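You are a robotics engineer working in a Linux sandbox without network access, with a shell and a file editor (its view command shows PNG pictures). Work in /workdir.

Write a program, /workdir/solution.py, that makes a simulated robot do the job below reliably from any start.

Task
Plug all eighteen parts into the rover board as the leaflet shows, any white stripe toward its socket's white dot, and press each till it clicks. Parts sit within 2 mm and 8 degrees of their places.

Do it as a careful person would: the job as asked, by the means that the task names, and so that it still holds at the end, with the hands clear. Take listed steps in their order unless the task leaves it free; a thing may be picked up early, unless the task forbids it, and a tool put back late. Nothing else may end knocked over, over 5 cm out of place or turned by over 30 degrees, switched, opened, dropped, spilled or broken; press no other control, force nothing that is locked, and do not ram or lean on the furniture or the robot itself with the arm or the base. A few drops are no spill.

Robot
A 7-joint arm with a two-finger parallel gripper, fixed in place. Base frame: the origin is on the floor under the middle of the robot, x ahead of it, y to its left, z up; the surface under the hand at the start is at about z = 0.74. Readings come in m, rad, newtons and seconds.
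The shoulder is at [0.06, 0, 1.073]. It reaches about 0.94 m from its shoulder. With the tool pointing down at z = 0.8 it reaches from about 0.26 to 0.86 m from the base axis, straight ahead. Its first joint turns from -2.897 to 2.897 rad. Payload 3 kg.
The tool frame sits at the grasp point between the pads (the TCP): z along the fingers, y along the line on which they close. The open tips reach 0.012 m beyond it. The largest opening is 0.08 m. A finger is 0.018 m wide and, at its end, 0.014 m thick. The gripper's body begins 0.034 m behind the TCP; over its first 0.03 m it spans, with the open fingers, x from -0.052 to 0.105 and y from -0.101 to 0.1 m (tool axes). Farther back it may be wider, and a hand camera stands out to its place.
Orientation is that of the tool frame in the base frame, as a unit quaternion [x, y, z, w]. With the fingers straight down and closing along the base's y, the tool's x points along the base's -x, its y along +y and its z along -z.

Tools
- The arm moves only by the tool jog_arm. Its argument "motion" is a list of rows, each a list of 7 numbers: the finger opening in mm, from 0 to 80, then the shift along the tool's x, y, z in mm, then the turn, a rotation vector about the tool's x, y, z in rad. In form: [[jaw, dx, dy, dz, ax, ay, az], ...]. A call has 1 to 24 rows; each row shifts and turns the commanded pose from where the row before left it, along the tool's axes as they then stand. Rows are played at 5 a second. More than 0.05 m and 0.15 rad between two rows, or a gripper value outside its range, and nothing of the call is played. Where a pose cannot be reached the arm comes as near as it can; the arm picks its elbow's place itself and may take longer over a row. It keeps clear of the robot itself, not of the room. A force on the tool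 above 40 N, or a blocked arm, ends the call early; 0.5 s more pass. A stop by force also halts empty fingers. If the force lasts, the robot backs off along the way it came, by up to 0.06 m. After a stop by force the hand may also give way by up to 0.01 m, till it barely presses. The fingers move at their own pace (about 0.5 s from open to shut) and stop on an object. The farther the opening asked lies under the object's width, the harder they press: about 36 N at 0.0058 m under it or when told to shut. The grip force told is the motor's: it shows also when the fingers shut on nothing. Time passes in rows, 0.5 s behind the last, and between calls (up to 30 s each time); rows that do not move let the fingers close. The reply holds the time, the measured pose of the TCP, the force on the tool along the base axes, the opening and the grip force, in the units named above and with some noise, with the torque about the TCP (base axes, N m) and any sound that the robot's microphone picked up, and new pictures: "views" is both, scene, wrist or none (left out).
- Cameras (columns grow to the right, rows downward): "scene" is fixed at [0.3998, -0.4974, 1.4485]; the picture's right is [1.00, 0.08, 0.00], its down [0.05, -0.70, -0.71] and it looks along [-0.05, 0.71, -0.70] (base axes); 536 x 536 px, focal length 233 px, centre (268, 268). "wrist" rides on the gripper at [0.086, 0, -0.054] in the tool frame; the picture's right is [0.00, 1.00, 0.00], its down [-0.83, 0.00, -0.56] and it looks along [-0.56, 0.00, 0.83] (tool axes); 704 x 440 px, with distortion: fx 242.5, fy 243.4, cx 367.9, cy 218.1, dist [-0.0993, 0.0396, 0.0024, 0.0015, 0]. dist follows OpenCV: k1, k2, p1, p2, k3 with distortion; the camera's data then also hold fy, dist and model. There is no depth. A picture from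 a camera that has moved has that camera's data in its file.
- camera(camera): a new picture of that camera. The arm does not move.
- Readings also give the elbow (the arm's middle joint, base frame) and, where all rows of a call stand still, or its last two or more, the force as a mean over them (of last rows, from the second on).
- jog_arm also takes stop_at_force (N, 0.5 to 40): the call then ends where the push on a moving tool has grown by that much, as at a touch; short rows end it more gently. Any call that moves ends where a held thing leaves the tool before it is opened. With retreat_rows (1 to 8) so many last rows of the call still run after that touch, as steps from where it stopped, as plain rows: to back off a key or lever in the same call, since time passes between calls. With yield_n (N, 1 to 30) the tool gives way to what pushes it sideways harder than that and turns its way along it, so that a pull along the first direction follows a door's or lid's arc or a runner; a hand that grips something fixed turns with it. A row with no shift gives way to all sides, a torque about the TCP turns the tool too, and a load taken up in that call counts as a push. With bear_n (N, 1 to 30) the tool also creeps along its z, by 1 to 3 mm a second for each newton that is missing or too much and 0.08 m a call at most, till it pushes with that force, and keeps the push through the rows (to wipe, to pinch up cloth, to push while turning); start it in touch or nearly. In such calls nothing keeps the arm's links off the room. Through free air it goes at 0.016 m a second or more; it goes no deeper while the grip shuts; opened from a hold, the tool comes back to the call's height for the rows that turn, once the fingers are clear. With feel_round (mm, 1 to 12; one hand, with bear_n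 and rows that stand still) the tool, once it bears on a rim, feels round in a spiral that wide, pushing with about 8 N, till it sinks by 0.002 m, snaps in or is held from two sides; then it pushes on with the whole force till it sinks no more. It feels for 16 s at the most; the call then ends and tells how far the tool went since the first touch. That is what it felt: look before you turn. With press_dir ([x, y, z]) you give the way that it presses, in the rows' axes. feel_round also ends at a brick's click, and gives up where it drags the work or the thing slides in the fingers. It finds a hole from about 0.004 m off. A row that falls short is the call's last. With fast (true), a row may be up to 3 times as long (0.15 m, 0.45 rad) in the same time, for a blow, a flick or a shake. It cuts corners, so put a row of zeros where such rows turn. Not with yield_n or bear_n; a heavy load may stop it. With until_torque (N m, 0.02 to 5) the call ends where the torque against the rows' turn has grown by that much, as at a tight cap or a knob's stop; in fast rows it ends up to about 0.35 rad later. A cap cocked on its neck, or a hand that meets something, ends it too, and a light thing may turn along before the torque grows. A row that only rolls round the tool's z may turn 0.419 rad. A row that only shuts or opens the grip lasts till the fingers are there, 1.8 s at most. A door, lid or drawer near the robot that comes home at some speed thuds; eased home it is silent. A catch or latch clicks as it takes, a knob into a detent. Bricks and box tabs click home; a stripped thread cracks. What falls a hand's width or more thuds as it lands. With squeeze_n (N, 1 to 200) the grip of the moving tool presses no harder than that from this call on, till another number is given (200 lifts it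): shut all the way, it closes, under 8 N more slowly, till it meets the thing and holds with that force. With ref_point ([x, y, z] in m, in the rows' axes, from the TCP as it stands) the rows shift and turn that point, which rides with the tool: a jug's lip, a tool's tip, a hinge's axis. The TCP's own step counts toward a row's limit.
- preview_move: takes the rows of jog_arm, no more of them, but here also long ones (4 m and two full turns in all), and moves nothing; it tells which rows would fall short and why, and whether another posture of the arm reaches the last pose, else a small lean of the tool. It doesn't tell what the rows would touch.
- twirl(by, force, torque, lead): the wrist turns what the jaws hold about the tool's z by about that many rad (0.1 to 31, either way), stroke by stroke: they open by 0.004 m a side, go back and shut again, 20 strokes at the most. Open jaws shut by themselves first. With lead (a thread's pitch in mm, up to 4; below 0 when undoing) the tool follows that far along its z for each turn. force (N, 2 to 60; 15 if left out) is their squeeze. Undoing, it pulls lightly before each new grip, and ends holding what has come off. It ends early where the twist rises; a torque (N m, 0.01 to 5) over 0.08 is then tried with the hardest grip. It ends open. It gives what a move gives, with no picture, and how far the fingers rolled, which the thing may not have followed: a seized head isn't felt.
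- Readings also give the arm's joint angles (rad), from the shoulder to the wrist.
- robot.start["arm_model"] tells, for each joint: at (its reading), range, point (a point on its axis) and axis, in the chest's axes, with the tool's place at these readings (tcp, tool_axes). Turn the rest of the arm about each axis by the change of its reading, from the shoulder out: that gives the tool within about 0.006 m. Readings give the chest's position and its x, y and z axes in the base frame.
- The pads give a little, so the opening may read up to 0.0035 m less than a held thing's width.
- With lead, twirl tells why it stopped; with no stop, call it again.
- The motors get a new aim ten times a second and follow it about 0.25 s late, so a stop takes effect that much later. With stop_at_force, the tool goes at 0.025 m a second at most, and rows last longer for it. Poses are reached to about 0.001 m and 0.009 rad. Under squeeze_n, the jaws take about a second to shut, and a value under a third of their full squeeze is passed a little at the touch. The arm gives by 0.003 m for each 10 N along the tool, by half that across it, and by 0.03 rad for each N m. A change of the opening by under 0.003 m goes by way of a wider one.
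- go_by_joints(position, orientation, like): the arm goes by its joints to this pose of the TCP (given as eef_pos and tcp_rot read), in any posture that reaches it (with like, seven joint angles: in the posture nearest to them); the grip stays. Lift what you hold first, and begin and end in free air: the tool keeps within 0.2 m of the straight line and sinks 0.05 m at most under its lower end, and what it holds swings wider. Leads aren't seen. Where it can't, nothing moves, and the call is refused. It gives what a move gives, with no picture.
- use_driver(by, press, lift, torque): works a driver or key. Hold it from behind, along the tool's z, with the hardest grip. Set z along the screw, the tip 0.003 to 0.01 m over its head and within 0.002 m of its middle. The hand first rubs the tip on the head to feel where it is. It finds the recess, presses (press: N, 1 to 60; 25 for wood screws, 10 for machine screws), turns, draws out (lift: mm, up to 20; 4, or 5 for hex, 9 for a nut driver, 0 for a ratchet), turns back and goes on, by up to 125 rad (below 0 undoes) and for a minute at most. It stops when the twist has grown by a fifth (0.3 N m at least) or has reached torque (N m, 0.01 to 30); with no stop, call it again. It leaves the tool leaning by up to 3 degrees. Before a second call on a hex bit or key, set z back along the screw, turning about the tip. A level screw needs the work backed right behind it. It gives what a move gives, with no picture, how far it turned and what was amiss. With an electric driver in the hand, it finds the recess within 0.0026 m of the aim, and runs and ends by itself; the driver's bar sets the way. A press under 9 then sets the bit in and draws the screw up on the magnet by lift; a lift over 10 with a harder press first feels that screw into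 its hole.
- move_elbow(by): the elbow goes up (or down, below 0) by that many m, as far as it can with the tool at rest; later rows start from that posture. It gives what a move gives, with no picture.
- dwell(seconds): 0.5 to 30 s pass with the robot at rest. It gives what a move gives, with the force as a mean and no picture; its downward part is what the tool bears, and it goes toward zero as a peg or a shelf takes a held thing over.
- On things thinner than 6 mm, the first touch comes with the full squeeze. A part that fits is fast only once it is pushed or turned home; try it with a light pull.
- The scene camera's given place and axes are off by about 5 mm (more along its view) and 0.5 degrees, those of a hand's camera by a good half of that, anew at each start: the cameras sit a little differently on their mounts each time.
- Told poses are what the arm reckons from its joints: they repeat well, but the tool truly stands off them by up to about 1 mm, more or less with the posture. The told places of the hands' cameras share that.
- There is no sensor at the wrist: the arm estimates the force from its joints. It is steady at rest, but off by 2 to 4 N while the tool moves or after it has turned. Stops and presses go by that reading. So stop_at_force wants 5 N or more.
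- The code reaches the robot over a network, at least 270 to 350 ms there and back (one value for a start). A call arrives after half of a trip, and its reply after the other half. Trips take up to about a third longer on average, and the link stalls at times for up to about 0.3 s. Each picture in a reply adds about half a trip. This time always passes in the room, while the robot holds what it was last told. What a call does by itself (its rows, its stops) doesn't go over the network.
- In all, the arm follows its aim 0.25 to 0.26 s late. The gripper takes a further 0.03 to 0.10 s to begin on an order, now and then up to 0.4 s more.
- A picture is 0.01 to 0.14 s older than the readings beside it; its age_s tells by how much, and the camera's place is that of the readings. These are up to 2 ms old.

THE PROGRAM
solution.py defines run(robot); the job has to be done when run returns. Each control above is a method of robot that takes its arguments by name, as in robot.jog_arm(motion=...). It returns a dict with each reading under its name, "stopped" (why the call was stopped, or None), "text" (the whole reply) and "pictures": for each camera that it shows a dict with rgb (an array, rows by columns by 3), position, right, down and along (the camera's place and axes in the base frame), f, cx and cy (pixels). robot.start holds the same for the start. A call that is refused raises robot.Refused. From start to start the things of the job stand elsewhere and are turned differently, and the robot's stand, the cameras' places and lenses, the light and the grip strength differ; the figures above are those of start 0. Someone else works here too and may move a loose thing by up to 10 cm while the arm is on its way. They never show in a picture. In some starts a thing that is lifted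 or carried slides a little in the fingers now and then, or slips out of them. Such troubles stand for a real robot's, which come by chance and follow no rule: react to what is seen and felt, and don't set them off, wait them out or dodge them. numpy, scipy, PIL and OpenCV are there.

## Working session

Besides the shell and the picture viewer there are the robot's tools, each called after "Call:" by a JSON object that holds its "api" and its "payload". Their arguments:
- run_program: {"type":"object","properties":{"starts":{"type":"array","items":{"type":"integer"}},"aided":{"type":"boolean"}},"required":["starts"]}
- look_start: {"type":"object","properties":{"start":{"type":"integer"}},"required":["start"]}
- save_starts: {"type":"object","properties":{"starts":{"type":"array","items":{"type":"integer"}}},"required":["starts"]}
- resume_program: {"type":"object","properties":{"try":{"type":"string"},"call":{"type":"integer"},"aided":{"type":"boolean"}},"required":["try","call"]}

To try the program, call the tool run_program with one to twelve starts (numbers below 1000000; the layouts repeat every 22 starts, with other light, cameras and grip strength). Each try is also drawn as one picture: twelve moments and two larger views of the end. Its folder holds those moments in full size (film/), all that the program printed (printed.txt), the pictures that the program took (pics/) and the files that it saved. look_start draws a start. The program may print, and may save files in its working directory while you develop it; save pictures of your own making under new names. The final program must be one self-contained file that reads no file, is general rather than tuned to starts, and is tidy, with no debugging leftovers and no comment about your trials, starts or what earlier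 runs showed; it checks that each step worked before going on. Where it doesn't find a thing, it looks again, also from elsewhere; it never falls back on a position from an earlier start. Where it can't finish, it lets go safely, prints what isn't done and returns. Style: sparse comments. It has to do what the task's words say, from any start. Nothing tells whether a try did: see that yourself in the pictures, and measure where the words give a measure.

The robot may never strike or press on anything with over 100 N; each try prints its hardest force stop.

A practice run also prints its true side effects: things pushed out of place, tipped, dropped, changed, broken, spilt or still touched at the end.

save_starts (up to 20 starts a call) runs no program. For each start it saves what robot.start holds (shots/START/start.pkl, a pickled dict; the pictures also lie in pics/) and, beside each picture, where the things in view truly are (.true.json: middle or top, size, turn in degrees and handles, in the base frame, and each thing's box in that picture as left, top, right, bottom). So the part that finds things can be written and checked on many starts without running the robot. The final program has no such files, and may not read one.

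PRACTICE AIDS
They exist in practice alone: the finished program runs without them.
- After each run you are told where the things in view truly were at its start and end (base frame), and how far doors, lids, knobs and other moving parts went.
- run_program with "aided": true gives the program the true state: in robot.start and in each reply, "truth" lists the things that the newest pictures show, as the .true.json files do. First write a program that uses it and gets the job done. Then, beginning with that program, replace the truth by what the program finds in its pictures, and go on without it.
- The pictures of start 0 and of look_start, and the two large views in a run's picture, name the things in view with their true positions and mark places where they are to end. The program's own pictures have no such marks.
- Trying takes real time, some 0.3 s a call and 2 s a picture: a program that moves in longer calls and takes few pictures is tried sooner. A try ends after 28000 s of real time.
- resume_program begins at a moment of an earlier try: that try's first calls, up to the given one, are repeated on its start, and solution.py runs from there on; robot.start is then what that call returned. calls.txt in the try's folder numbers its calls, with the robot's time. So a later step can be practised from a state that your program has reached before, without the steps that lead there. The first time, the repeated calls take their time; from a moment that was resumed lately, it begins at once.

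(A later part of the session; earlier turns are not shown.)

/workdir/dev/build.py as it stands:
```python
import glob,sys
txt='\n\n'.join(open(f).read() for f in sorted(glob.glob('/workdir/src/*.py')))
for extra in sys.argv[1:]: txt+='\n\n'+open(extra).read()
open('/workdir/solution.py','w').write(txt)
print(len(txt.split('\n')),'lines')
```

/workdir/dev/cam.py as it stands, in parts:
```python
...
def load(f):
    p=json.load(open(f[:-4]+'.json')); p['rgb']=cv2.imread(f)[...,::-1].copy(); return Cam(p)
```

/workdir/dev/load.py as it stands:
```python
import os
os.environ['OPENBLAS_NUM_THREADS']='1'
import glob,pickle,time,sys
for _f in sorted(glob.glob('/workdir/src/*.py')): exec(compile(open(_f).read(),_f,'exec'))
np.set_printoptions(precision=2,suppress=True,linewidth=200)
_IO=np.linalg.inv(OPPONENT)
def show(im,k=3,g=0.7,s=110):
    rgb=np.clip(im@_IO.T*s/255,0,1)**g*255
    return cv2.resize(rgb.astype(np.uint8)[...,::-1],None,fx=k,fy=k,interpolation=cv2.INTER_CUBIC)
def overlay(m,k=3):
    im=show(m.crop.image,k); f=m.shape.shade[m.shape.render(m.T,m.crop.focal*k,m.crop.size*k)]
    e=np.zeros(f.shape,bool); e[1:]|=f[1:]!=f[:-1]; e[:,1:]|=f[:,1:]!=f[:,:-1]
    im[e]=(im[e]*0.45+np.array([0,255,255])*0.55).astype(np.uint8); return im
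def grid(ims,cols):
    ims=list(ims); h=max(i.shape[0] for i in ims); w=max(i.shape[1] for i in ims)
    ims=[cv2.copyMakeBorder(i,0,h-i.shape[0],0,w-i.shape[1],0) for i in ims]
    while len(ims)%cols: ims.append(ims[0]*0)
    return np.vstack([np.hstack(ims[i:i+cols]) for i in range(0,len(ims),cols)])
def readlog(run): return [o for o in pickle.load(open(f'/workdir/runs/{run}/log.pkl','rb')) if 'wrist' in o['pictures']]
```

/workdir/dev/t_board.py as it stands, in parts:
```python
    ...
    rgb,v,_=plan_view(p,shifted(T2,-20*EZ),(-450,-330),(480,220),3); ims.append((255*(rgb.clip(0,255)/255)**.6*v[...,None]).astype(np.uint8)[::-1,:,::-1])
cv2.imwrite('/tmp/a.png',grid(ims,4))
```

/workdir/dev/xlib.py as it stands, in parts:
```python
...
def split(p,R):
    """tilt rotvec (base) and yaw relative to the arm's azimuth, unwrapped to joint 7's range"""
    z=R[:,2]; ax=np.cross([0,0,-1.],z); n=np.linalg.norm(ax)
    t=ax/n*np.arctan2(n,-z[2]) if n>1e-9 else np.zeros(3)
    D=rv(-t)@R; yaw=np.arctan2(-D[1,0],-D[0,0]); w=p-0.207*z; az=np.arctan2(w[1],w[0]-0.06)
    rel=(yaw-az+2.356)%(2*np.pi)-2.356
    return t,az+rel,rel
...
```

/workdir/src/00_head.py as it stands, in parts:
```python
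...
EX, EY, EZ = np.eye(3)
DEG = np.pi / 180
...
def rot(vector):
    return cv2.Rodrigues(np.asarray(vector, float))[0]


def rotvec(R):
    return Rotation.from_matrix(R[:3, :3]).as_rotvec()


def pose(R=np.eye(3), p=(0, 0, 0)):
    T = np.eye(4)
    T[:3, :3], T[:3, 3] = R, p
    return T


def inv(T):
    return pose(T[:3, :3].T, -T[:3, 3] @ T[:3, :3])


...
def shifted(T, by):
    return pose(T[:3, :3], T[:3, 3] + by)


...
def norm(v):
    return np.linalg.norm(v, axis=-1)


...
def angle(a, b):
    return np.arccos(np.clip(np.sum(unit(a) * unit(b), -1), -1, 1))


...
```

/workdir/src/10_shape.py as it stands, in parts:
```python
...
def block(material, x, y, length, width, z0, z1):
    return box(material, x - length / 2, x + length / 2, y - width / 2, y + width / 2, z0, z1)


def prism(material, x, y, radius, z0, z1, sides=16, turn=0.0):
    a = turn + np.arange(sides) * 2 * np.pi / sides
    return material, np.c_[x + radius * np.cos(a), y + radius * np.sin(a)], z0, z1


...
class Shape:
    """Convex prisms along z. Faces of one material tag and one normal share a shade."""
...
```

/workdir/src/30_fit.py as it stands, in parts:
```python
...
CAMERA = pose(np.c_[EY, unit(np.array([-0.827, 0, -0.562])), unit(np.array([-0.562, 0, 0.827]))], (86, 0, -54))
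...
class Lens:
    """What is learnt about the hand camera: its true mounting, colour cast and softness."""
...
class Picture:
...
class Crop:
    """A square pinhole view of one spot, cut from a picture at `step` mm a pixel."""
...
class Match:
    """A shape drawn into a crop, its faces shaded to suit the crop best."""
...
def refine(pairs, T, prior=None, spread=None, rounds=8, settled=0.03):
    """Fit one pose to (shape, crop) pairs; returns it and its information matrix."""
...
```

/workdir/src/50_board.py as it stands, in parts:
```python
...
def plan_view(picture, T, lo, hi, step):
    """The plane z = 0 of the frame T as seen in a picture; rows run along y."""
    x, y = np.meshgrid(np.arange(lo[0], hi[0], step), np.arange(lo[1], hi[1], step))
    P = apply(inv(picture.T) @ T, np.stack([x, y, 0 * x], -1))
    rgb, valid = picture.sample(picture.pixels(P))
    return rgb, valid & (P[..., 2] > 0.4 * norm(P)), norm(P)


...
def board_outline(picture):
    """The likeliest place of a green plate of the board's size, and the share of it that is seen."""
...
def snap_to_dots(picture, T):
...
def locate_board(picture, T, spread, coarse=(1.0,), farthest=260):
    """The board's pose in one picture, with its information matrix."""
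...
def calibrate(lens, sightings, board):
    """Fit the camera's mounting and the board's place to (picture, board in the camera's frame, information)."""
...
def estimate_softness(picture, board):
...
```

Call:
{"api": "run_program", "payload": {"starts": [16,17,14,3,5,13], "aided": true}}

```text
start 16: the program ran to its end; ended at 402 s after 136 calls; force stops 0; side effects: none; picture: runs/006_start16/film.png
truly, at the start (base frame, m): controller module middle [0.235, 0.568, 0.757], turned 127.0 degrees; radio module middle [0.331, 0.27, 0.752], turned 140.0 degrees; regulator module middle [0.301, 0.32, 0.751], turned 122.0 degrees; motor driver module middle [0.417, 0.171, 0.751], turned -57.0 degrees; motor driver module middle [0.411, 0.491, 0.756], turned 33.0 degrees; relay middle [0.613, 0.375, 0.751], turned -22.0 degrees; terminal plug middle [0.272, 0.387, 0.75], turned 115.0 degrees; terminal plug middle [0.445, 0.433, 0.752], turned 156.0 degrees; terminal plug middle [0.528, 0.334, 0.75], turned 108.0 degrees; terminal plug middle [0.485, 0.129, 0.75], turned -45.0 degrees; brown fuse middle [0.306, 0.512, 0.757], turned -62.0 degrees; red fuse middle [0.416, 0.302, 0.757], turned -80.0 degrees; blue fuse middle [0.369, 0.336, 0.757], turned -164.0 degrees; scrap tray middle [0.572, 0.075, 0.751], turned -58.0 degrees; thumb nut middle [0.712, 0.059, 0.822], turned -58.0 degrees; red bridge middle [0.761, -0.018, 0.81], turned -58.0 degrees
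truly, at the end (base frame, m): radio module middle [0.331, 0.27, 0.752], turned 140.0 degrees; regulator module middle [0.301, 0.32, 0.751], turned 122.0 degrees; motor driver module middle [0.417, 0.171, 0.751], turned -57.0 degrees; motor driver module middle [0.411, 0.491, 0.756], turned 33.0 degrees; relay middle [0.613, 0.375, 0.751], turned -22.0 degrees; terminal plug middle [0.272, 0.387, 0.75], turned 115.0 degrees; terminal plug middle [0.445, 0.433, 0.752], turned 156.0 degrees; terminal plug middle [0.528, 0.334, 0.75], turned 108.0 degrees; terminal plug middle [0.485, 0.129, 0.75], turned -45.0 degrees; red fuse middle [0.416, 0.302, 0.757], turned -80.0 degrees; scrap tray middle [0.572, 0.075, 0.751], turned -58.0 degrees; thumb nut middle [0.712, 0.059, 0.822], turned -58.0 degrees; module holder middle [0.351, 0.451, 0.747], turned -57.0 degrees; stripped gear middle [0.743, 0.01, 0.781], turned -58.0 degrees; red bridge middle [0.761, -0.018, 0.81], turned -58.0 degrees; blue gear middle [0.761, -0.018, 0.792], turned -58.0 degrees
survey 24 18 84
118 310

start 17: the program ran to its end; ended at 387 s after 130 calls; force stops 0; side effects: none; picture: runs/006_start17/film.png
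truly, at the start (base frame, m): controller module middle [0.256, 0.544, 0.756], turned -42.0 degrees; gyro module middle [0.149, 0.717, 0.755], turned -70.0 degrees; radio module middle [0.374, 0.216, 0.752], turned -100.0 degrees; regulator module middle [0.449, 0.283, 0.751], turned -137.0 degrees; buzzer module middle [0.304, 0.585, 0.749], turned 78.0 degrees; motor driver module middle [0.27, 0.816, 0.751], turned 125.0 degrees; motor driver module middle [0.136, 0.542, 0.748], turned -63.0 degrees; motor driver module middle [0.539, 0.452, 0.751], turned 96.0 degrees; motor driver module middle [0.479, 0.316, 0.751], turned 163.0 degrees; relay middle [0.074, 0.71, 0.751], turned 40.0 degrees; relay middle [0.267, 0.745, 0.751], turned 96.0 degrees; terminal plug middle [0.344, 0.547, 0.751], turned 18.0 degrees; terminal plug middle [0.523, 0.372, 0.75], turned 67.0 degrees; terminal plug middle [0.11, 0.565, 0.746], turned 115.0 degrees; terminal plug middle [0.317, 0.296, 0.75], turned -66.0 degrees; red fuse middle [0.414, 0.462, 0.758], turned 147.0 degrees
truly, at the end (base frame, m): controller module middle [0.256, 0.544, 0.756], turned -42.0 degrees; gyro module middle [0.149, 0.717, 0.755], turned -70.0 degrees; radio module middle [0.374, 0.216, 0.752], turned -100.0 degrees; regulator module middle [0.449, 0.283, 0.751], turned -137.0 degrees; buzzer module middle [0.304, 0.585, 0.749], turned 78.0 degrees; motor driver module middle [0.27, 0.816, 0.751], turned 125.0 degrees; motor driver module middle [0.136, 0.542, 0.748], turned -63.0 degrees; motor driver module middle [0.539, 0.452, 0.751], turned 96.0 degrees; motor driver module middle [0.479, 0.316, 0.751], turned 163.0 degrees; relay middle [0.074, 0.71, 0.751], turned 40.0 degrees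; relay middle [0.267, 0.745, 0.751], turned 96.0 degrees; terminal plug middle [0.344, 0.547, 0.751], turned 18.0 degrees; terminal plug middle [0.523, 0.372, 0.75], turned 67.0 degrees; terminal plug middle [0.11, 0.565, 0.746], turned 115.0 degrees; terminal plug middle [0.317, 0.296, 0.75], turned -66.0 degrees; scrap tray middle [0.501, 0.146, 0.751], turned -58.0 degrees
survey 24 17 82
111 298

start 14: the program ran to its end; ended at 359 s after 121 calls; force stops 0; side effects: none; picture: runs/006_start14/film.png
truly, at the start (base frame, m): controller module middle [0.489, 0.193, 0.755], turned 80.0 degrees; gyro module middle [0.319, 0.487, 0.755], turned -55.0 degrees; radio module middle [0.754, 0.287, 0.752], turned 131.0 degrees; regulator module middle [0.431, 0.342, 0.758], turned 134.0 degrees; buzzer module middle [0.449, 0.74, 0.749], turned -124.0 degrees; motor driver module middle [0.258, 0.719, 0.751], turned 98.0 degrees; motor driver module middle [0.666, 0.338, 0.751], turned 151.0 degrees; motor driver module middle [0.215, 0.6, 0.751], turned 148.0 degrees; motor driver module middle [0.533, 0.388, 0.751], turned 33.0 degrees; relay middle [0.296, 0.442, 0.751], turned 162.0 degrees; relay middle [0.376, 0.726, 0.751], turned 179.0 degrees; terminal plug middle [0.462, 0.68, 0.75], turned 36.0 degrees; terminal plug middle [0.351, 0.363, 0.75], turned -143.0 degrees; terminal plug middle [0.177, 0.666, 0.75], turned -13.0 degrees; terminal plug middle [0.62, 0.198, 0.75], turned -8.0 degrees; brown fuse middle [0.388, 0.658, 0.75], turned 86.0 degrees
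truly, at the end (base frame, m): controller module middle [0.489, 0.193, 0.755], turned 80.0 degrees; gyro module middle [0.319, 0.487, 0.755], turned -55.0 degrees; radio module middle [0.754, 0.287, 0.752], turned 131.0 degrees; regulator module middle [0.478, 0.376, 0.758], turned 174.0 degrees; buzzer module middle [0.449, 0.74, 0.749], turned -124.0 degrees; motor driver module middle [0.258, 0.719, 0.751], turned 98.0 degrees; motor driver module middle [0.666, 0.338, 0.751], turned 151.0 degrees; motor driver module middle [0.215, 0.6, 0.751], turned 148.0 degrees; motor driver module middle [0.533, 0.388, 0.751], turned 33.0 degrees; relay middle [0.296, 0.442, 0.751], turned 162.0 degrees; relay middle [0.376, 0.726, 0.751], turned 179.0 degrees; terminal plug middle [0.462, 0.68, 0.75], turned 36.0 degrees; terminal plug middle [0.351, 0.363, 0.75], turned -143.0 degrees; terminal plug middle [0.177, 0.666, 0.75], turned -13.0 degrees; terminal plug middle [0.62, 0.198, 0.75], turned -8.0 degrees; scrap tray middle [0.642, 0.075, 0.751], turned -58.0 degrees
survey 24 17 78
104 280

start 3: the program ran to its end; ended at 401 s after 137 calls; force stops 0; side effects: none; picture: runs/006_start3/film.png
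truly, at the start (base frame, m): controller module middle [0.283, 0.456, 0.756], turned 168.0 degrees; gyro module middle [0.48, 0.313, 0.747], turned 152.0 degrees; radio module middle [0.588, 0.227, 0.752], turned 173.0 degrees; regulator module middle [0.311, 0.241, 0.751], turned -96.0 degrees; motor driver module middle [0.42, 0.375, 0.748], turned -66.0 degrees; motor driver module middle [0.336, 0.302, 0.761], turned 114.0 degrees; relay middle [0.219, 0.411, 0.748], turned -92.0 degrees; terminal plug middle [0.354, 0.478, 0.753], turned 73.0 degrees; terminal plug middle [0.581, 0.342, 0.75], turned -131.0 degrees; terminal plug middle [0.263, 0.318, 0.75], turned -50.0 degrees; terminal plug middle [0.628, 0.252, 0.75], turned 34.0 degrees; brown fuse middle [0.353, 0.15, 0.743], turned -7.0 degrees; red fuse middle [0.511, 0.187, 0.75], turned -61.0 degrees; blue fuse middle [0.383, 0.444, 0.75], turned -62.0 degrees; thumb nut middle [0.676, 0.024, 0.822], turned -58.0 degrees; scrap tray middle [0.536, 0.04, 0.751], turned -58.0 degrees
truly, at the end (base frame, m): controller module middle [0.283, 0.456, 0.756], turned 168.0 degrees; gyro module middle [0.48, 0.313, 0.747], turned 152.0 degrees; radio module middle [0.588, 0.227, 0.752], turned 173.0 degrees; regulator module middle [0.311, 0.241, 0.751], turned -96.0 degrees; motor driver module middle [0.42, 0.375, 0.748], turned -66.0 degrees; motor driver module middle [0.336, 0.302, 0.761], turned 114.0 degrees; relay middle [0.219, 0.411, 0.748], turned -92.0 degrees; terminal plug middle [0.581, 0.342, 0.75], turned -131.0 degrees; terminal plug middle [0.263, 0.318, 0.75], turned -50.0 degrees; terminal plug middle [0.628, 0.252, 0.75], turned 34.0 degrees; red fuse middle [0.511, 0.187, 0.75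], turned -61.0 degrees; blue fuse middle [0.383, 0.444, 0.75], turned -62.0 degrees; scrap tray middle [0.536, 0.04, 0.751], turned -58.0 degrees; thumb nut middle [0.676, 0.024, 0.822], turned -58.0 degrees; module holder middle [0.318, 0.396, 0.747], turned -61.0 degrees; rover board leaflet middle [0.669, 0.556, 0.873], turned -64.0 degrees
survey 25 18 84
119 313

start 5: the program ran to its end; ended at 393 s after 132 calls; force stops 0; side effects: none; picture: runs/006_start5/film.png
truly, at the start (base frame, m): controller module middle [0.301, 0.466, 0.755], turned 39.0 degrees; gyro module middle [0.468, 0.163, 0.748], turned 165.0 degrees; radio module middle [0.371, 0.631, 0.753], turned 30.0 degrees; regulator module middle [0.467, 0.363, 0.758], turned -64.0 degrees; buzzer module middle [0.64, 0.393, 0.749], turned -53.0 degrees; motor driver module middle [0.19, 0.719, 0.751], turned 27.0 degrees; motor driver module middle [0.361, 0.484, 0.758], turned -100.0 degrees; motor driver module middle [0.467, 0.464, 0.75], turned 40.0 degrees; motor driver module middle [0.61, 0.226, 0.751], turned -82.0 degrees; relay middle [0.24, 0.525, 0.751], turned 175.0 degrees; relay middle [0.679, 0.348, 0.751], turned 42.0 degrees; terminal plug middle [0.207, 0.66, 0.748], turned -119.0 degrees; terminal plug middle [0.386, 0.669, 0.746], turned -141.0 degrees; terminal plug middle [0.282, 0.777, 0.75], turned 123.0 degrees; terminal plug middle [0.55, 0.192, 0.75], turned -30.0 degrees; brown fuse middle [0.25, 0.565, 0.757], turned -116.0 degrees
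truly, at the end (base frame, m): controller module middle [0.301, 0.466, 0.755], turned 39.0 degrees; gyro module middle [0.468, 0.163, 0.748], turned 165.0 degrees; radio module middle [0.371, 0.631, 0.753], turned 30.0 degrees; regulator module middle [0.467, 0.363, 0.758], turned -64.0 degrees; buzzer module middle [0.64, 0.393, 0.749], turned -53.0 degrees; motor driver module middle [0.19, 0.719, 0.751], turned 27.0 degrees; motor driver module middle [0.361, 0.484, 0.758], turned -100.0 degrees; motor driver module middle [0.467, 0.464, 0.75], turned 40.0 degrees; motor driver module middle [0.61, 0.226, 0.751], turned -82.0 degrees; relay middle [0.24, 0.525, 0.751], turned 175.0 degrees; relay middle [0.679, 0.348, 0.751], turned 42.0 degrees; terminal plug middle [0.207, 0.66, 0.748], turned -119.0 degrees; terminal plug middle [0.386, 0.669, 0.746], turned -141.0 degrees; terminal plug middle [0.282, 0.777, 0.75], turned 123.0 degrees; terminal plug middle [0.55, 0.192, 0.75], turned -30.0 degrees; red fuse middle [0.396, 0.33, 0.757], turned -67.0 degrees
survey 24 18 85
114 313

start 13: the program ran to its end; ended at 376 s after 130 calls; force stops 0; side effects: none; picture: runs/006_start13/film.png
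truly, at the start (base frame, m): controller module middle [0.478, 0.217, 0.756], turned 61.0 degrees; gyro module middle [0.652, 0.224, 0.748], turned -19.0 degrees; radio module middle [0.533, 0.145, 0.759], turned 147.0 degrees; regulator module middle [0.544, -0.115, 0.749], turned -90.0 degrees; buzzer module middle [0.426, 0.072, 0.749], turned -83.0 degrees; motor driver module middle [0.581, 0.074, 0.748], turned 58.0 degrees; motor driver module middle [0.478, -0.051, 0.758], turned 30.0 degrees; motor driver module middle [0.649, -0.203, 0.751], turned -67.0 degrees; motor driver module middle [0.572, 0.034, 0.748], turned -81.0 degrees; relay middle [0.529, 0.357, 0.751], turned -28.0 degrees; relay middle [0.692, 0.227, 0.751], turned 16.0 degrees; terminal plug middle [0.705, 0.284, 0.75], turned 22.0 degrees; terminal plug middle [0.608, -0.333, 0.75], turned -10.0 degrees; terminal plug middle [0.543, 0.398, 0.75], turned 91.0 degrees; terminal plug middle [0.498, 0.055, 0.757], turned -127.0 degrees; brown fuse middle [0.605, 0.175, 0.743], turned 114.0 degrees
truly, at the end (base frame, m): regulator module middle [0.544, -0.115, 0.749], turned -90.0 degrees; motor driver module middle [0.478, -0.051, 0.758], turned 30.0 degrees; motor driver module middle [0.572, 0.034, 0.748], turned -81.0 degrees; terminal plug middle [0.608, -0.333, 0.75], turned -10.0 degrees; red fuse middle [0.577, -0.13, 0.75], turned -24.0 degrees; scrap tray middle [0.407, -0.351, 0.751], turned -103.0 degrees; thumb nut middle [0.495, -0.461, 0.822], turned -103.0 degrees; stripped gear middle [0.482, -0.519, 0.781], turned -103.0 degrees; red bridge middle [0.475, -0.551, 0.81], turned -103.0 degrees; blue gear middle [0.475, -0.551, 0.792], turned -103.0 degrees; output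 gear middle [0.468, -0.583, 0.81], turned -103.0 degrees; round horn middle [0.468, -0.583, 0.826], turned -103.0 degrees; module holder middle [0.498, 0.059, 0.747], turned -103.0 degrees; gearbox leaflet middle [0.766, -0.617, 0.873], turned -103.0 degrees; rover board leaflet middle [0.91, -0.038, 0.873], turned -114.0 degrees
survey 25 18 74
113 288
```

```bash
cd /workdir; ls runs
```

```text
002_start2
003_start0
004_start0
005_start13
005_start14
005_start16
005_start17
005_start3
005_start5
006_start13
006_start14
006_start16
006_start17
006_start3
006_start5
```

```bash
cd /workdir
cat > dev/t_cal.py <<'E'
from load import *
import load
def cal(run,verbose=True):
    L=readlog(run); lens=Lens()
    pics=[Picture(o,lens) for o in L if o['tag']==('board',)]
    B=L[0].get('board')
    if B is None: B,_=board_outline(pics[1]); B,_=snap_to_dots(pics[1],B)
    t=time.time(); S=[]
    for p in pics:
        T,c=snap_to_dots(p,B) if len(S)<3 else (B,0)
        T,H=locate_board(p,T,[3,3,3,.01,.01,.01],(2.5,1.0))
        S.append((p,inv(p.T)@T,H)); B,res=calibrate(lens,S,B)
        if len(S)==1: lens.softness=estimate_softness(p,p.T@S[0][1])
    S=[]
    for p in pics:
        T,H=locate_board(p,B,[1,1,1,.004,.004,.004]); S.append((p,inv(p.T)@T,H))
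    B,res=calibrate(lens,S,B)
    so=[estimate_softness(p,p.T@s) for p,s,_ in S[:4]]; lens.softness=float(np.mean(so))
    tab=[]
    for p in pics:
        rgb,v,_=plan_view(p,shifted(B,-22*EZ),(160,-100),(260,40),4); tab.append(rgb[v])
    tab=np.median(np.concatenate(tab),0)
    print(run,len(pics),'mount(tool)',CAMERA[:3,:3]@lens.mount[:3,3],rotvec(lens.mount)*1e3,'board',B[:3,3],'soft',so,'table',tab,'res',np.sqrt((res**2).mean(0)),round(time.time()-t,1))
    return lens.mount,lens.softness,B,tab
if __name__=='__main__':
    C={r:cal(r) for r in ['004_start0']+[f'006_start{s}' for s in (16,17,14,3,5,13)]}
    pickle.dump(C,open('cal.pkl','wb'))
E
cd dev; python3 t_cal.py
```

```text
004_start0 10 mount(tool) [-0.23 -1.19 -0.52] [ 6.44 -1.45 -0.64] board [503.82 595.33 762.15] soft [0.6, 0.6, 0.6, 0.6] table [123.5  125.75 126.9 ] res [0.24 0.32 0.67 1.52 0.53 0.63] 15.5
006_start16 8 mount(tool) [ 2.11 -0.1  -0.6 ] [ 2.42 -2.49  0.59] board [504.76 526.21 758.95] soft [0.6, 0.6, 0.6, 0.6] table [130.46 136.4  138.04] res [0.83 0.54 0.76 2.46 1.03 1.07] 11.8
006_start17 8 mount(tool) [-0.69  1.68  0.79] [ 1.65  3.35 -1.01] board [431.48 596.28 761.13] soft [0.6, 0.6, 0.6, 0.8] table [86.92 87.23 83.66] res [0.65 0.45 0.48 2.09 1.01 0.85] 12.7
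006_start14 8 mount(tool) [-0.28  2.44 -2.06] [-4.01 -0.09  0.16] board [573.99 526.31 761.4 ] soft [0.6, 0.6, 0.6, 0.6] table [117.47 114.12 108.48] res [0.48 0.37 0.68 1.64 1.04 0.53] 9.9
006_start3 8 mount(tool) [ 0.74  1.36 -0.49] [ 0.99  0.68 -1.5 ] board [468.24 489.14 761.13] soft [0.6, 0.6, 0.6, 0.8] table [90.85 87.02 82.42] res [0.21 0.21 0.49 1.72 0.77 0.71] 10.0
006_start5 8 mount(tool) [ 1.82 -2.45  0.25] [-10.12   5.92   2.18] board [538.17 561.05 760.61] soft [0.6, 0.6, 0.6, 0.8] table [95.6  97.96 96.58] res [0.46 0.54 0.66 1.51 1.15 0.88] 10.3
006_start13 8 mount(tool) [-2.23  1.59  2.51] [-4.7   0.69 -0.25] board [676.48  14.95 761.  ] soft [0.6, 0.6, 0.6, 0.6] table [126.76 131.63 135.98] res [0.45 0.29 0.48 1.75 1.02 0.41] 10.3
```

```bash
cd /workdir/dev; cat > t_view.py <<'E'
from load import *
C=pickle.load(open('cal.pkl','rb'))
def parts(run):
    L=readlog(run); lens=Lens(); lens.mount,lens.softness,B,tab=C[run]; by={}
    for o in L:
        if o['tag'] and isinstance(o['tag'][0],int): by.setdefault(o['tag'][0],[]).append(o)
    out=[]
    for i,os_ in by.items():
        _,name,X=os_[0]['tag']
        ts=[t for o in os_ for t in o['truth'] if t['name']==name]+[t for t in L[0].get('all',[]) if t['name']==name]
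        t=min(ts,key=lambda t:norm(np.subtract(t['centre'],X)))
        out.append((t,[Picture(o,lens) for o in os_]))
    return out,B
if __name__=='__main__':
    ims=[]
    for run in C:
        for t,pics in parts(run)[0]:
            if (t['name'][:4] in('gyro','buzz') and run!='004_start0') or (t['name'][:3] in('red',) and run[-2:] in('16','t5')) or (t['name'][:5] in('relay','termi') and t['tilt']==90 and run[-2:] in ('t3','t5')):
                print(run,t['name'],t['tilt'],len(pics))
                for p in pics[1:4]:
                    c=Crop(p,np.array(t['centre'])*1000,18,0.3); ims.append(show(c.image,2))
    cv2.imwrite('/tmp/a.png',grid(ims,6))
E
python3 t_view.py
```

```text
006_start16 gyro module 0 6
006_start16 buzzer module 0 6
006_start16 red fuse 7 6
006_start17 gyro module 0 6
006_start17 buzzer module 180 5
006_start14 buzzer module 0 3
006_start14 gyro module 0 5
006_start3 relay 90 6
006_start3 buzzer module 0 6
006_start3 relay 90 5
006_start3 gyro module 169 5
006_start5 terminal plug 90 6
006_start5 red fuse 0 6
006_start5 buzzer module 0 6
006_start5 gyro module 0 6
006_start13 gyro module 0 5
006_start13 buzzer module 0 5
```

View /tmp/a.png

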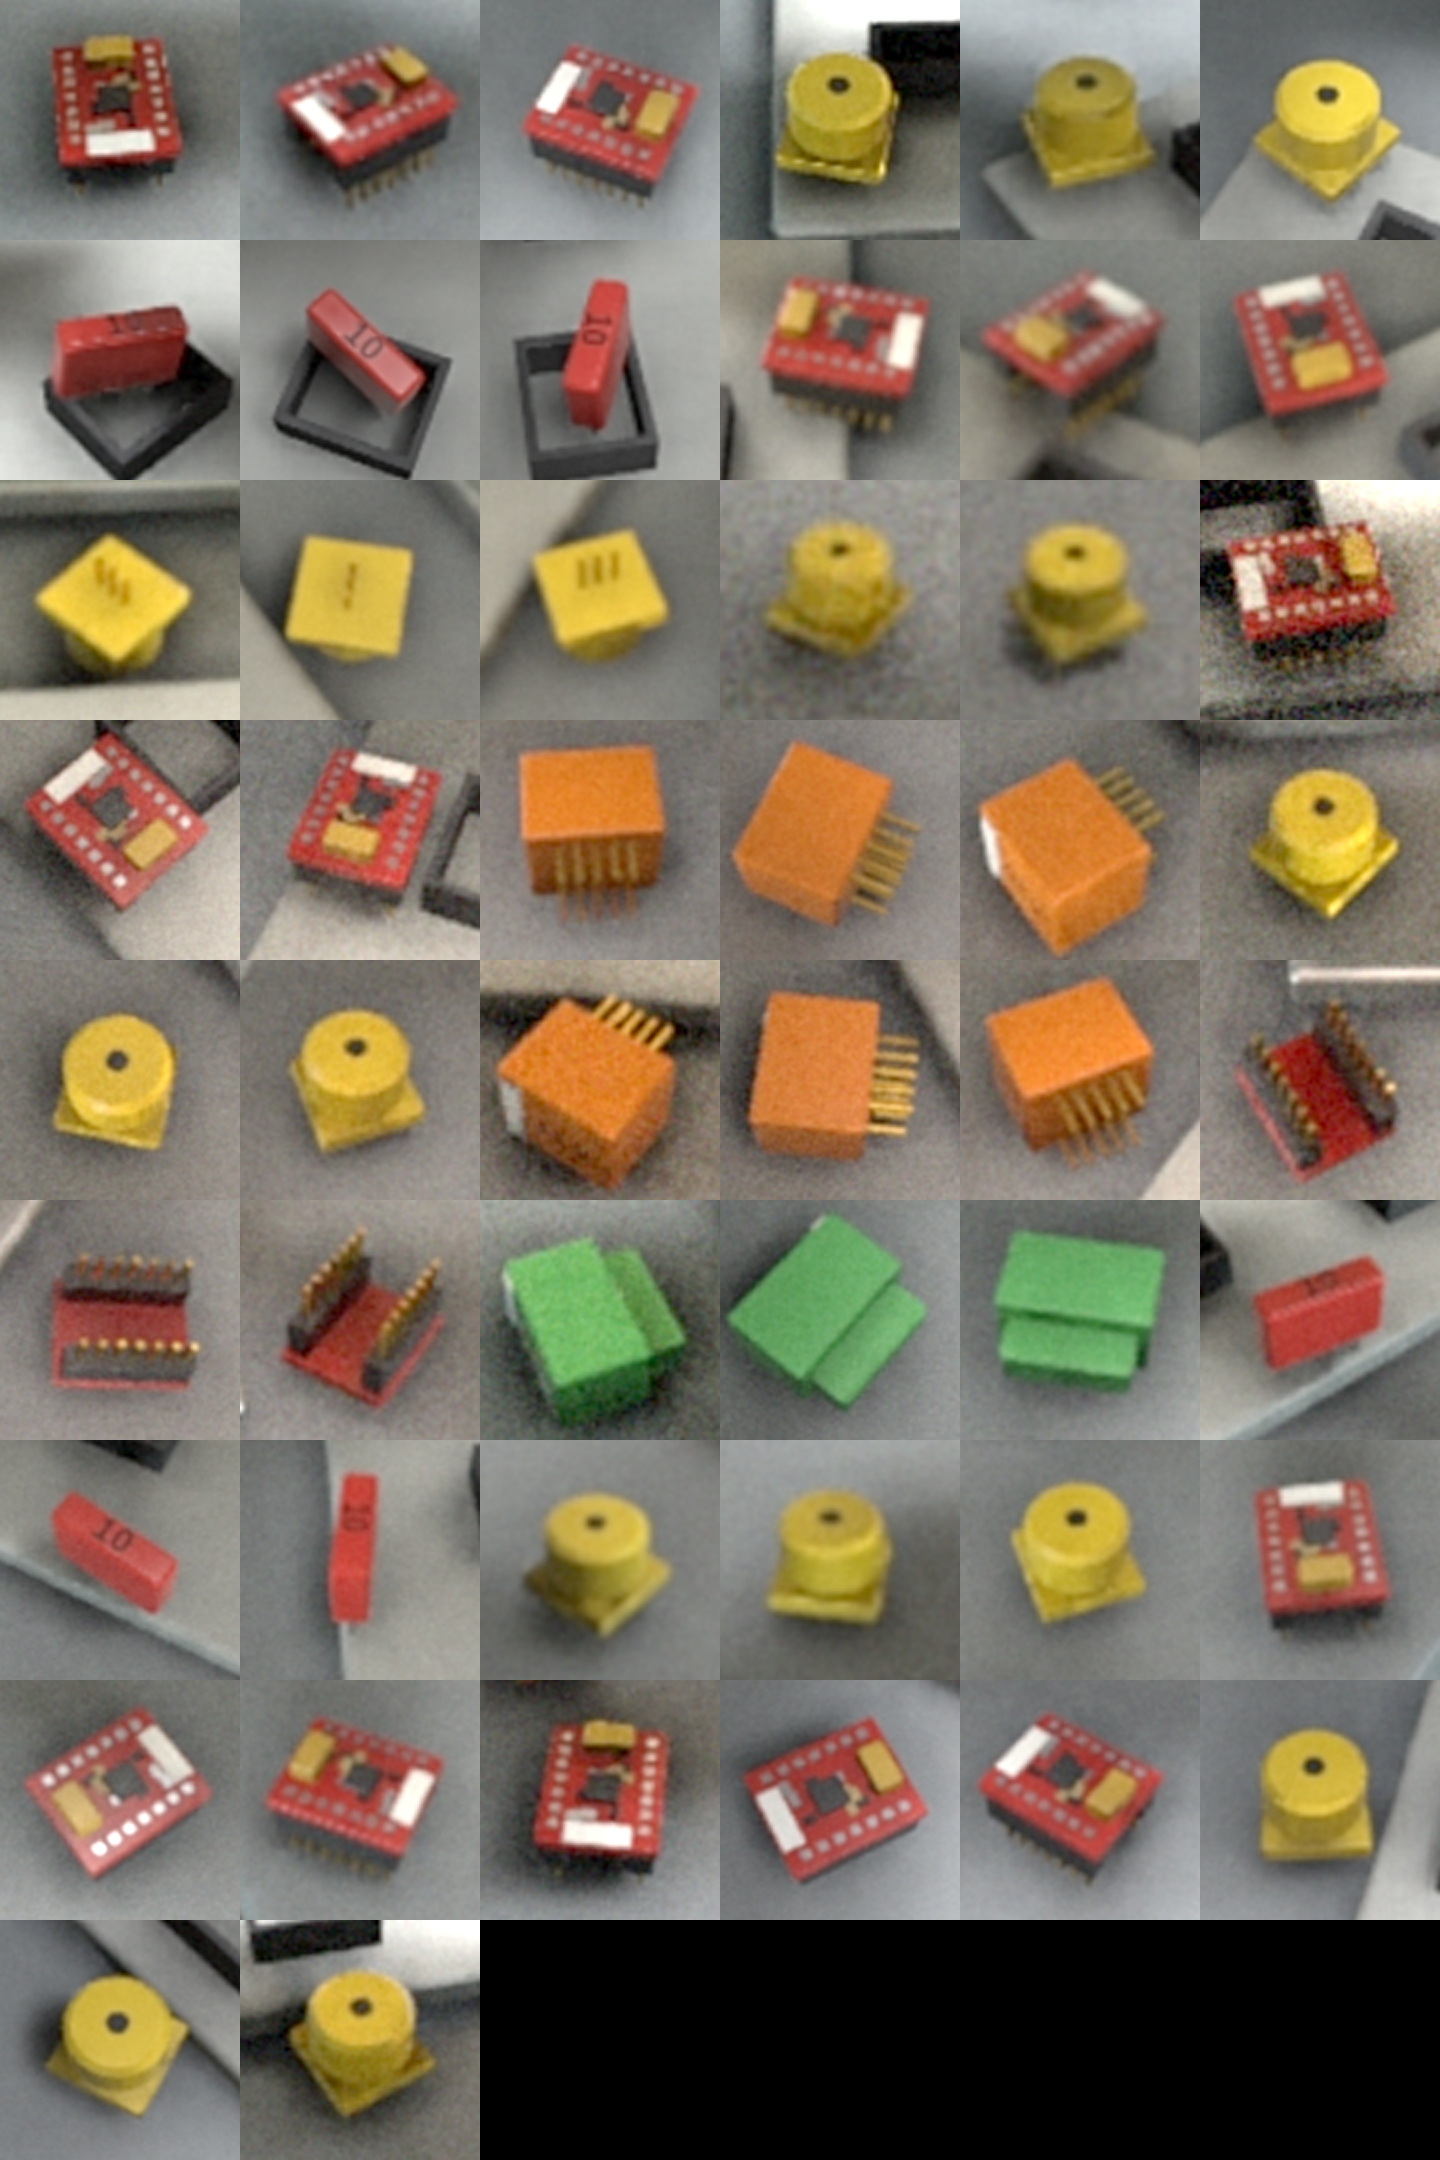

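```bash
cd /workdir/dev; cat > fitparts.py <<'E'
from t_view import *
def pins(n,row,z,w=0.7): return [block('gold',(i-(n-1)/2)*2.54,y,w,w,0,z) for y in sorted({-row,row}) for i in range(n)]
def module(p,n,row,mat='key'):
    z=p['z2']
    return (pins(n,row,p['z0'])+[block('black',0,y,p['hl'],p['hw'],p['z0'],p['z1']) for y in (-row,row)]+[block(mat,0,0,p['L'],p['W'],p['z1'],z)]
      +[block('metal',(i-(n-1)/2)*2.54,y,1.3,1.3,z,z+.2) for y in (-row,row) for i in range(n)]+[block('white',p['sx'],0,p['sl'],p['sw'],z,z+.1)])
base=dict(z0=6.5,z1=12.5,z2=14.1,hl=18,hw=2.8,sl=3,sw=9)
P={'motor driver':dict(base,L=21,W=16,sx=-8.5,x=4,l=9,w=9,t=1.1,H=23),
 'gyro':dict(base,L=21,W=17,sx=-8.5,cx=-1,c=4,x=6,l=4,w=6,H=17),
 'radio':dict(base,L=30,W=17,sx=-12.5,cx=-3,cl=11,cw=9,ch=16.3,x=10,r=3.4,H=25),
 'regulator':dict(base,L=23,W=18,sx=-9.5,cx=-2,cl=8,cw=8,ch=18,x=7,r=3.2,H=22),
 'controller':dict(base,L=46,W=19,hl=38,sx=-20.5,sw=10,cx=1,c=5,bx=-10,bl=4,bw=6,bh=16,x=19,l=8,w=7.5,H=18),
 'relay':dict(z0=6.5,L=20,W=16,H=22,sx=-7.5,sl=3,sw=13),
 'terminal plug':dict(z0=6.5,L=23,W=13,H=20,fl=19,fw=6.5,sx=-9,sl=3,sw=11,x=-4.7,d=4.5,ys=2.9,yb=-2.9,r=1.7,b=3),
 'fuse':dict(z0=6.5,L=19,W=5.6,H=19.5,x=4.7,l=5.3),
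 'buzzer':dict(z0=6.5,z1=9,L=16,W=16,r=7.2,H=18,hr=1.4)}
def solids(k,p):
    z=p.get('z2'); H=p['H']
    if k=='motor driver': return module(p,7,6.35)+[block('metal1',p['x'],y*(p['w']-p['t'])/6,p['l'],p['t'],z,H) for y in (-3,-1,1,3)]
    if k=='gyro': return module(p,7,6.35)+[block('black1',p['cx'],0,p['c'],p['c'],z,z+1),block('gold1',p['x'],0,p['l'],p['w'],z,H)]
    if k=='radio': return module(p,7,6.35,'black1')+[block('metal1',p['cx'],0,p['cl'],p['cw'],z,p['ch']),prism('gold1',p['x'],0,p['r'],z,H,6)]
    if k=='regulator': return module(p,7,6.35)+[block('metal1',p['cx'],0,p['cl'],p['cw'],z,p['ch']),prism('metal2',p['x'],0,p['r'],z,H,12)]
    if k=='controller': return module(p,15,7.62)+[prism('black1',p['cx'],0,p['c'],z,z+1,4),block('metal1',p['bx'],0,p['bl'],p['bw'],z,p['bh']),block('metal2',p['x'],0,p['l'],p['w'],z,H)]
    if k=='relay': return pins(5,5.5,p['z0'])+[block('key',0,0,p['L'],p['W'],p['z0'],H),block('white',p['sx'],0,p['sl'],p['sw'],H,H+.1)]
    if k=='terminal plug': return [block('key1',0,0,p['fl'],p['fw'],0,p['z0']),block('key',0,0,p['L'],p['W'],p['z0'],H),block('white',p['sx'],0,p['sl'],p['sw'],H,H+.1)]+[s for i in range(4) for s in (prism('metal',p['x']+i*p['d'],p['ys'],p['r'],H,H+.1,10),block('black',p['x']+i*p['d'],p['yb'],p['b'],p['b'],H,H+.1))]
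    if k=='fuse': return [block('metal',x,0,p['l'],0.7,0,p['z0']) for x in (-p['x'],p['x'])]+[block('key',0,0,p['L'],p['W'],p['z0'],H)]
    if k=='buzzer': return pins(3,0,p['z0'])+[block('key',0,0,p['L'],p['W'],p['z0'],p['z1']),prism('key1',0,0,p['r'],p['z1'],H),prism('black',0,0,p['hr'],H,H+.1,10)]
def kind(n): return 'fuse' if 'fuse' in n else n.replace(' module','')
def cost(sh,T,cs): return sum(np.log1p(Match(sh,T,c).misfit)[c.valid].sum() for c in cs)
if __name__=='__main__':
  ks=sys.argv[1].split(',')
  inst=[]
  for run in ['004_start0','006_start16','006_start13','006_start5','006_start3']:
    for t,pics in parts(run)[0]:
        for p in pics: p.lens.softness=0.85
        if len(pics)>=5: inst.append((run,t,pics[::max(1,len(pics)//5)][:6]))
  for k in ks:
    k=k.replace('_',' '); p=dict(P[k]); O=(0,0,p['H']/2); sh=Shape(solids(k,p),O); use=[]
    mine=[x for x in inst if kind(x[1]['name'])==k]; mine=[x for x in mine if x[1]['tilt']==0][:3]+[x for x in mine if x[1]['tilt']>0][:3]
    for run,t,pics in mine:
        X=np.array(t['centre'])*1000; best=[]
        co=[Crop(q,X,sh.radius+6,0.8) for q in pics]; fi=[Crop(q,X,sh.radius+4,0.38) for q in pics]
        tl=t['tilt']*DEG
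        for f in (0,np.pi):
            for ax in (np.arange(0,360,45)*DEG if tl else [0]):
                R=rot(np.array([np.cos(ax),np.sin(ax),0])*tl); y=np.arctan2(R[1,0],R[0,0]) if abs(R[2,0])<0.9 else np.arctan2(R[1,1],R[0,1])-np.pi/2
                T=pose(rot(EZ*(t['yaw']*DEG+f-y))@R,X); T,_=refine([(sh,c) for c in co],T,rounds=6); best.append((cost(sh,T,co),f,T))
        _,f,T=min(best,key=lambda b:b[0]); T,_=refine([(sh,c) for c in fi],T,rounds=10)
        use.append([T,fi,t,f])
    keys=list(p)
    for it in range(4):
        def res(p):
            s=Shape(solids(k,p),O); return np.concatenate([(Match(s,T,c).error/(0.04+0.06*c.image[...,:1])).ravel() for T,fi,_,_ in use for c in fi])
        r=res(p); J=np.array([(res({**p,q:p[q]+.2})-res({**p,q:p[q]-.2}))/.4 for q in keys],np.float32).T
        w=1/(1+r*r/4); d=np.clip(1.4*np.linalg.solve(J.T@(J*w[:,None])+np.eye(len(keys))*20,J.T@(r*w)),-.6,.6)
        for q,e in zip(keys,d): p[q]-=e
        sh=Shape(solids(k,p),O)
        for u in use: u[0],_=refine([(sh,c) for c in u[1]],u[0],rounds=4)
    print(k,{q:round(float(v),2) for q,v in p.items()})
    for T,fi,t,f in use: print('   ',t['tilt'],round(np.degrees(angle(T[:3,2],EZ)),1),'dpos',T[:3,3]-np.array(t['centre'])*1000,'dyaw',round((np.degrees(np.arctan2(T[1,0],T[0,0]))-t['yaw']+90)%360-90,1))
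    ims=[]
    for T,fi,t,f in (use[0],use[-1]):
        for c in fi[1:3]: m=Match(sh,T,c); ims+=[overlay(m,3),show(m.model,3)]
    cv2.imwrite(f'/tmp/f_{k[:5]}.png',np.hstack([cv2.resize(i,(240,240),interpolation=cv2.INTER_AREA) for i in ims]))
E
(python3 fitparts.py motor_driver,radio,relay,fuse,buzzer > /tmp/o1 2>&1 & python3 fitparts.py controller,gyro,regulator,terminal_plug > /tmp/o2 2>&1; wait); cat /tmp/o1 /tmp/o2; python3 -c "
import cv2,glob,numpy as np
cv2.imwrite('/tmp/a.png',np.vstack([cv2.imread(f) for f in sorted(glob.glob('/tmp/f_*.png'))]))"
```

```text
motor driver {'z0': 6.1, 'z1': 12.28, 'z2': 14.19, 'hl': 18.99, 'hw': 3.65, 'sl': 3.11, 'sw': 9.23, 'L': 20.58, 'W': 15.4, 'sx': -8.51, 'x': 3.95, 'l': 9.08, 'w': 8.92, 't': 1.02, 'H': 23.25}
    0 0.6 dpos [ 0.61 -0.09  0.85] dyaw -0.5
    0 5.6 dpos [ 0.78 -0.92  0.98] dyaw -1.1
    0 4.2 dpos [ 1.46  1.02 -1.44] dyaw -1.3
    90 91.1 dpos [ 0.24 -0.58  0.51] dyaw -0.2
    17 16.6 dpos [ 0.98  0.63 -2.1 ] dyaw -0.6
    90 90.6 dpos [-0.55 -0.35 -0.42] dyaw 0.1
radio {'z0': 6.1, 'z1': 11.9, 'z2': 14.23, 'hl': 19.07, 'hw': 3.37, 'sl': 3.27, 'sw': 9.22, 'L': 28.99, 'W': 16.33, 'sx': -13.04, 'cx': -2.35, 'cl': 11.19, 'cw': 8.91, 'ch': 16.17, 'x': 10.61, 'r': 3.04, 'H': 24.23}
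    0 0.2 dpos [ 0.8  -1.1   1.12] dyaw -0.1
    0 0.4 dpos [ 0.24  0.31 -1.43] dyaw 0.3
    0 0.2 dpos [-0.43 -0.52  0.11] dyaw -0.4
    63 62.5 dpos [-0.22  0.2  -0.32] dyaw -0.1
relay {'z0': 6.34, 'L': 19.44, 'W': 15.47, 'H': 22.04, 'sx': -7.45, 'sl': 3.14, 'sw': 13.26}
    0 1.3 dpos [ 0.62 -0.27  0.29] dyaw -0.0
    0 1.7 dpos [-0.06 -0.78  0.49] dyaw -0.5
    0 2.7 dpos [ 0.76  0.89 -2.27] dyaw -0.1
    90 90.1 dpos [ 0.38 -0.93 -0.28] dyaw -0.4
    90 89.9 dpos [-0.02 -0.19 -0.32] dyaw 0.4
fuse {'z0': 6.79, 'L': 18.41, 'W': 4.95, 'H': 19.13, 'x': 4.6, 'l': 5.29}
    0 0.0 dpos [ 0.46  0.4  -2.62] dyaw -0.2
    0 1.5 dpos [ 0.57  0.51 -2.56] dyaw 0.0
    0 1.5 dpos [-1.07 -0.05 -0.91] dyaw -0.3
    90 89.4 dpos [ 0.54 -0.62  0.24] dyaw 180.3
    7 8.2 dpos [ 0.23  0.59 -1.57] dyaw 179.4
    90 88.4 dpos [-0.72 -0.96 -1.07] dyaw 180.3
buzzer {'z0': 6.47, 'z1': 9.24, 'L': 15.53, 'W': 15.54, 'r': 7.29, 'H': 18.0, 'hr': 1.57}
    0 0.7 dpos [ 1.1   0.92 -3.  ] dyaw 180.3
    0 2.0 dpos [-0.58  0.08 -1.18] dyaw -0.7
    0 0.4 dpos [-0.82  0.85 -1.24] dyaw 179.9
    93 93.6 dpos [ 0.48 -0.26  0.31] dyaw 179.3
controller {'z0': 6.04, 'z1': 12.48, 'z2': 14.1, 'hl': 38.65, 'hw': 3.15, 'sl': 3.2, 'sw': 9.18, 'L': 44.6, 'W': 18.61, 'sx': -20.5, 'cx': 1.73, 'c': 5.61, 'bx': -10.82, 'bl': 3.79, 'bw': 5.65, 'bh': 15.68, 'x': 18.81, 'l': 8.22, 'w': 7.49, 'H': 17.74}
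    0 0.7 dpos [-0.76 -0.63 -0.58] dyaw 0.1
    0 1.7 dpos [ 0.34 -0.7  -0.46] dyaw -0.2
    15 15.3 dpos [ 0.06 -0.87  0.47] dyaw 0.0
    9 9.7 dpos [ 1.64  0.23 -2.12] dyaw -0.0
    19 18.4 dpos [-1.3  -0.02 -1.21] dyaw -0.4
gyro {'z0': 5.87, 'z1': 11.99, 'z2': 14.06, 'hl': 19.0, 'hw': 3.21, 'sl': 3.32, 'sw': 9.17, 'L': 20.51, 'W': 16.59, 'sx': -8.54, 'cx': -1.02, 'c': 4.84, 'x': 6.85, 'l': 3.92, 'w': 6.69, 'H': 16.6}
    0 0.7 dpos [ 1.12  1.55 -1.79] dyaw -0.7
    0 0.2 dpos [-1.11 -0.36  0.11] dyaw -0.4
    0 0.3 dpos [-0.34  0.1   0.05] dyaw -0.6
    169 169.0 dpos [ 0.54 -1.2   0.07] dyaw -0.1
regulator {'z0': 6.05, 'z1': 12.28, 'z2': 14.24, 'hl': 18.99, 'hw': 3.13, 'sl': 3.12, 'sw': 9.17, 'L': 22.53, 'W': 17.4, 'sx': -9.58, 'cx': -2.06, 'cl': 7.76, 'cw': 7.64, 'ch': 18.56, 'x': 6.97, 'r': 3.11, 'H': 21.39}
    0 0.9 dpos [ 0.55 -0.9   0.57] dyaw -0.0
    0 1.6 dpos [ 0.44  0.3  -2.01] dyaw 0.3
    0 0.4 dpos [-0.83  0.78 -0.48] dyaw -0.4
    126 125.4 dpos [-0.99 -0.34 -0.34] dyaw -0.3
terminal plug {'z0': 6.43, 'L': 22.53, 'W': 12.46, 'H': 20.16, 'fl': 18.8, 'fw': 5.7, 'sx': -9.08, 'sl': 3.08, 'sw': 11.14, 'x': -4.43, 'd': 4.39, 'ys': 3.02, 'yb': -2.96, 'r': 1.8, 'b': 2.75}
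    0 1.0 dpos [ 0.69 -1.13  0.88] dyaw 0.1
    0 0.7 dpos [ 0.35 -0.07  0.95] dyaw -0.1
    0 0.6 dpos [ 0.15 -0.7   0.94] dyaw -0.4
    24 24.2 dpos [ 0.43  1.09 -1.79] dyaw -0.2
    101 101.3 dpos [-0.3   0.15 -0.39] dyaw -0.0
    90 89.3 dpos [-0.78  0.08 -0.52] dyaw -0.4
```

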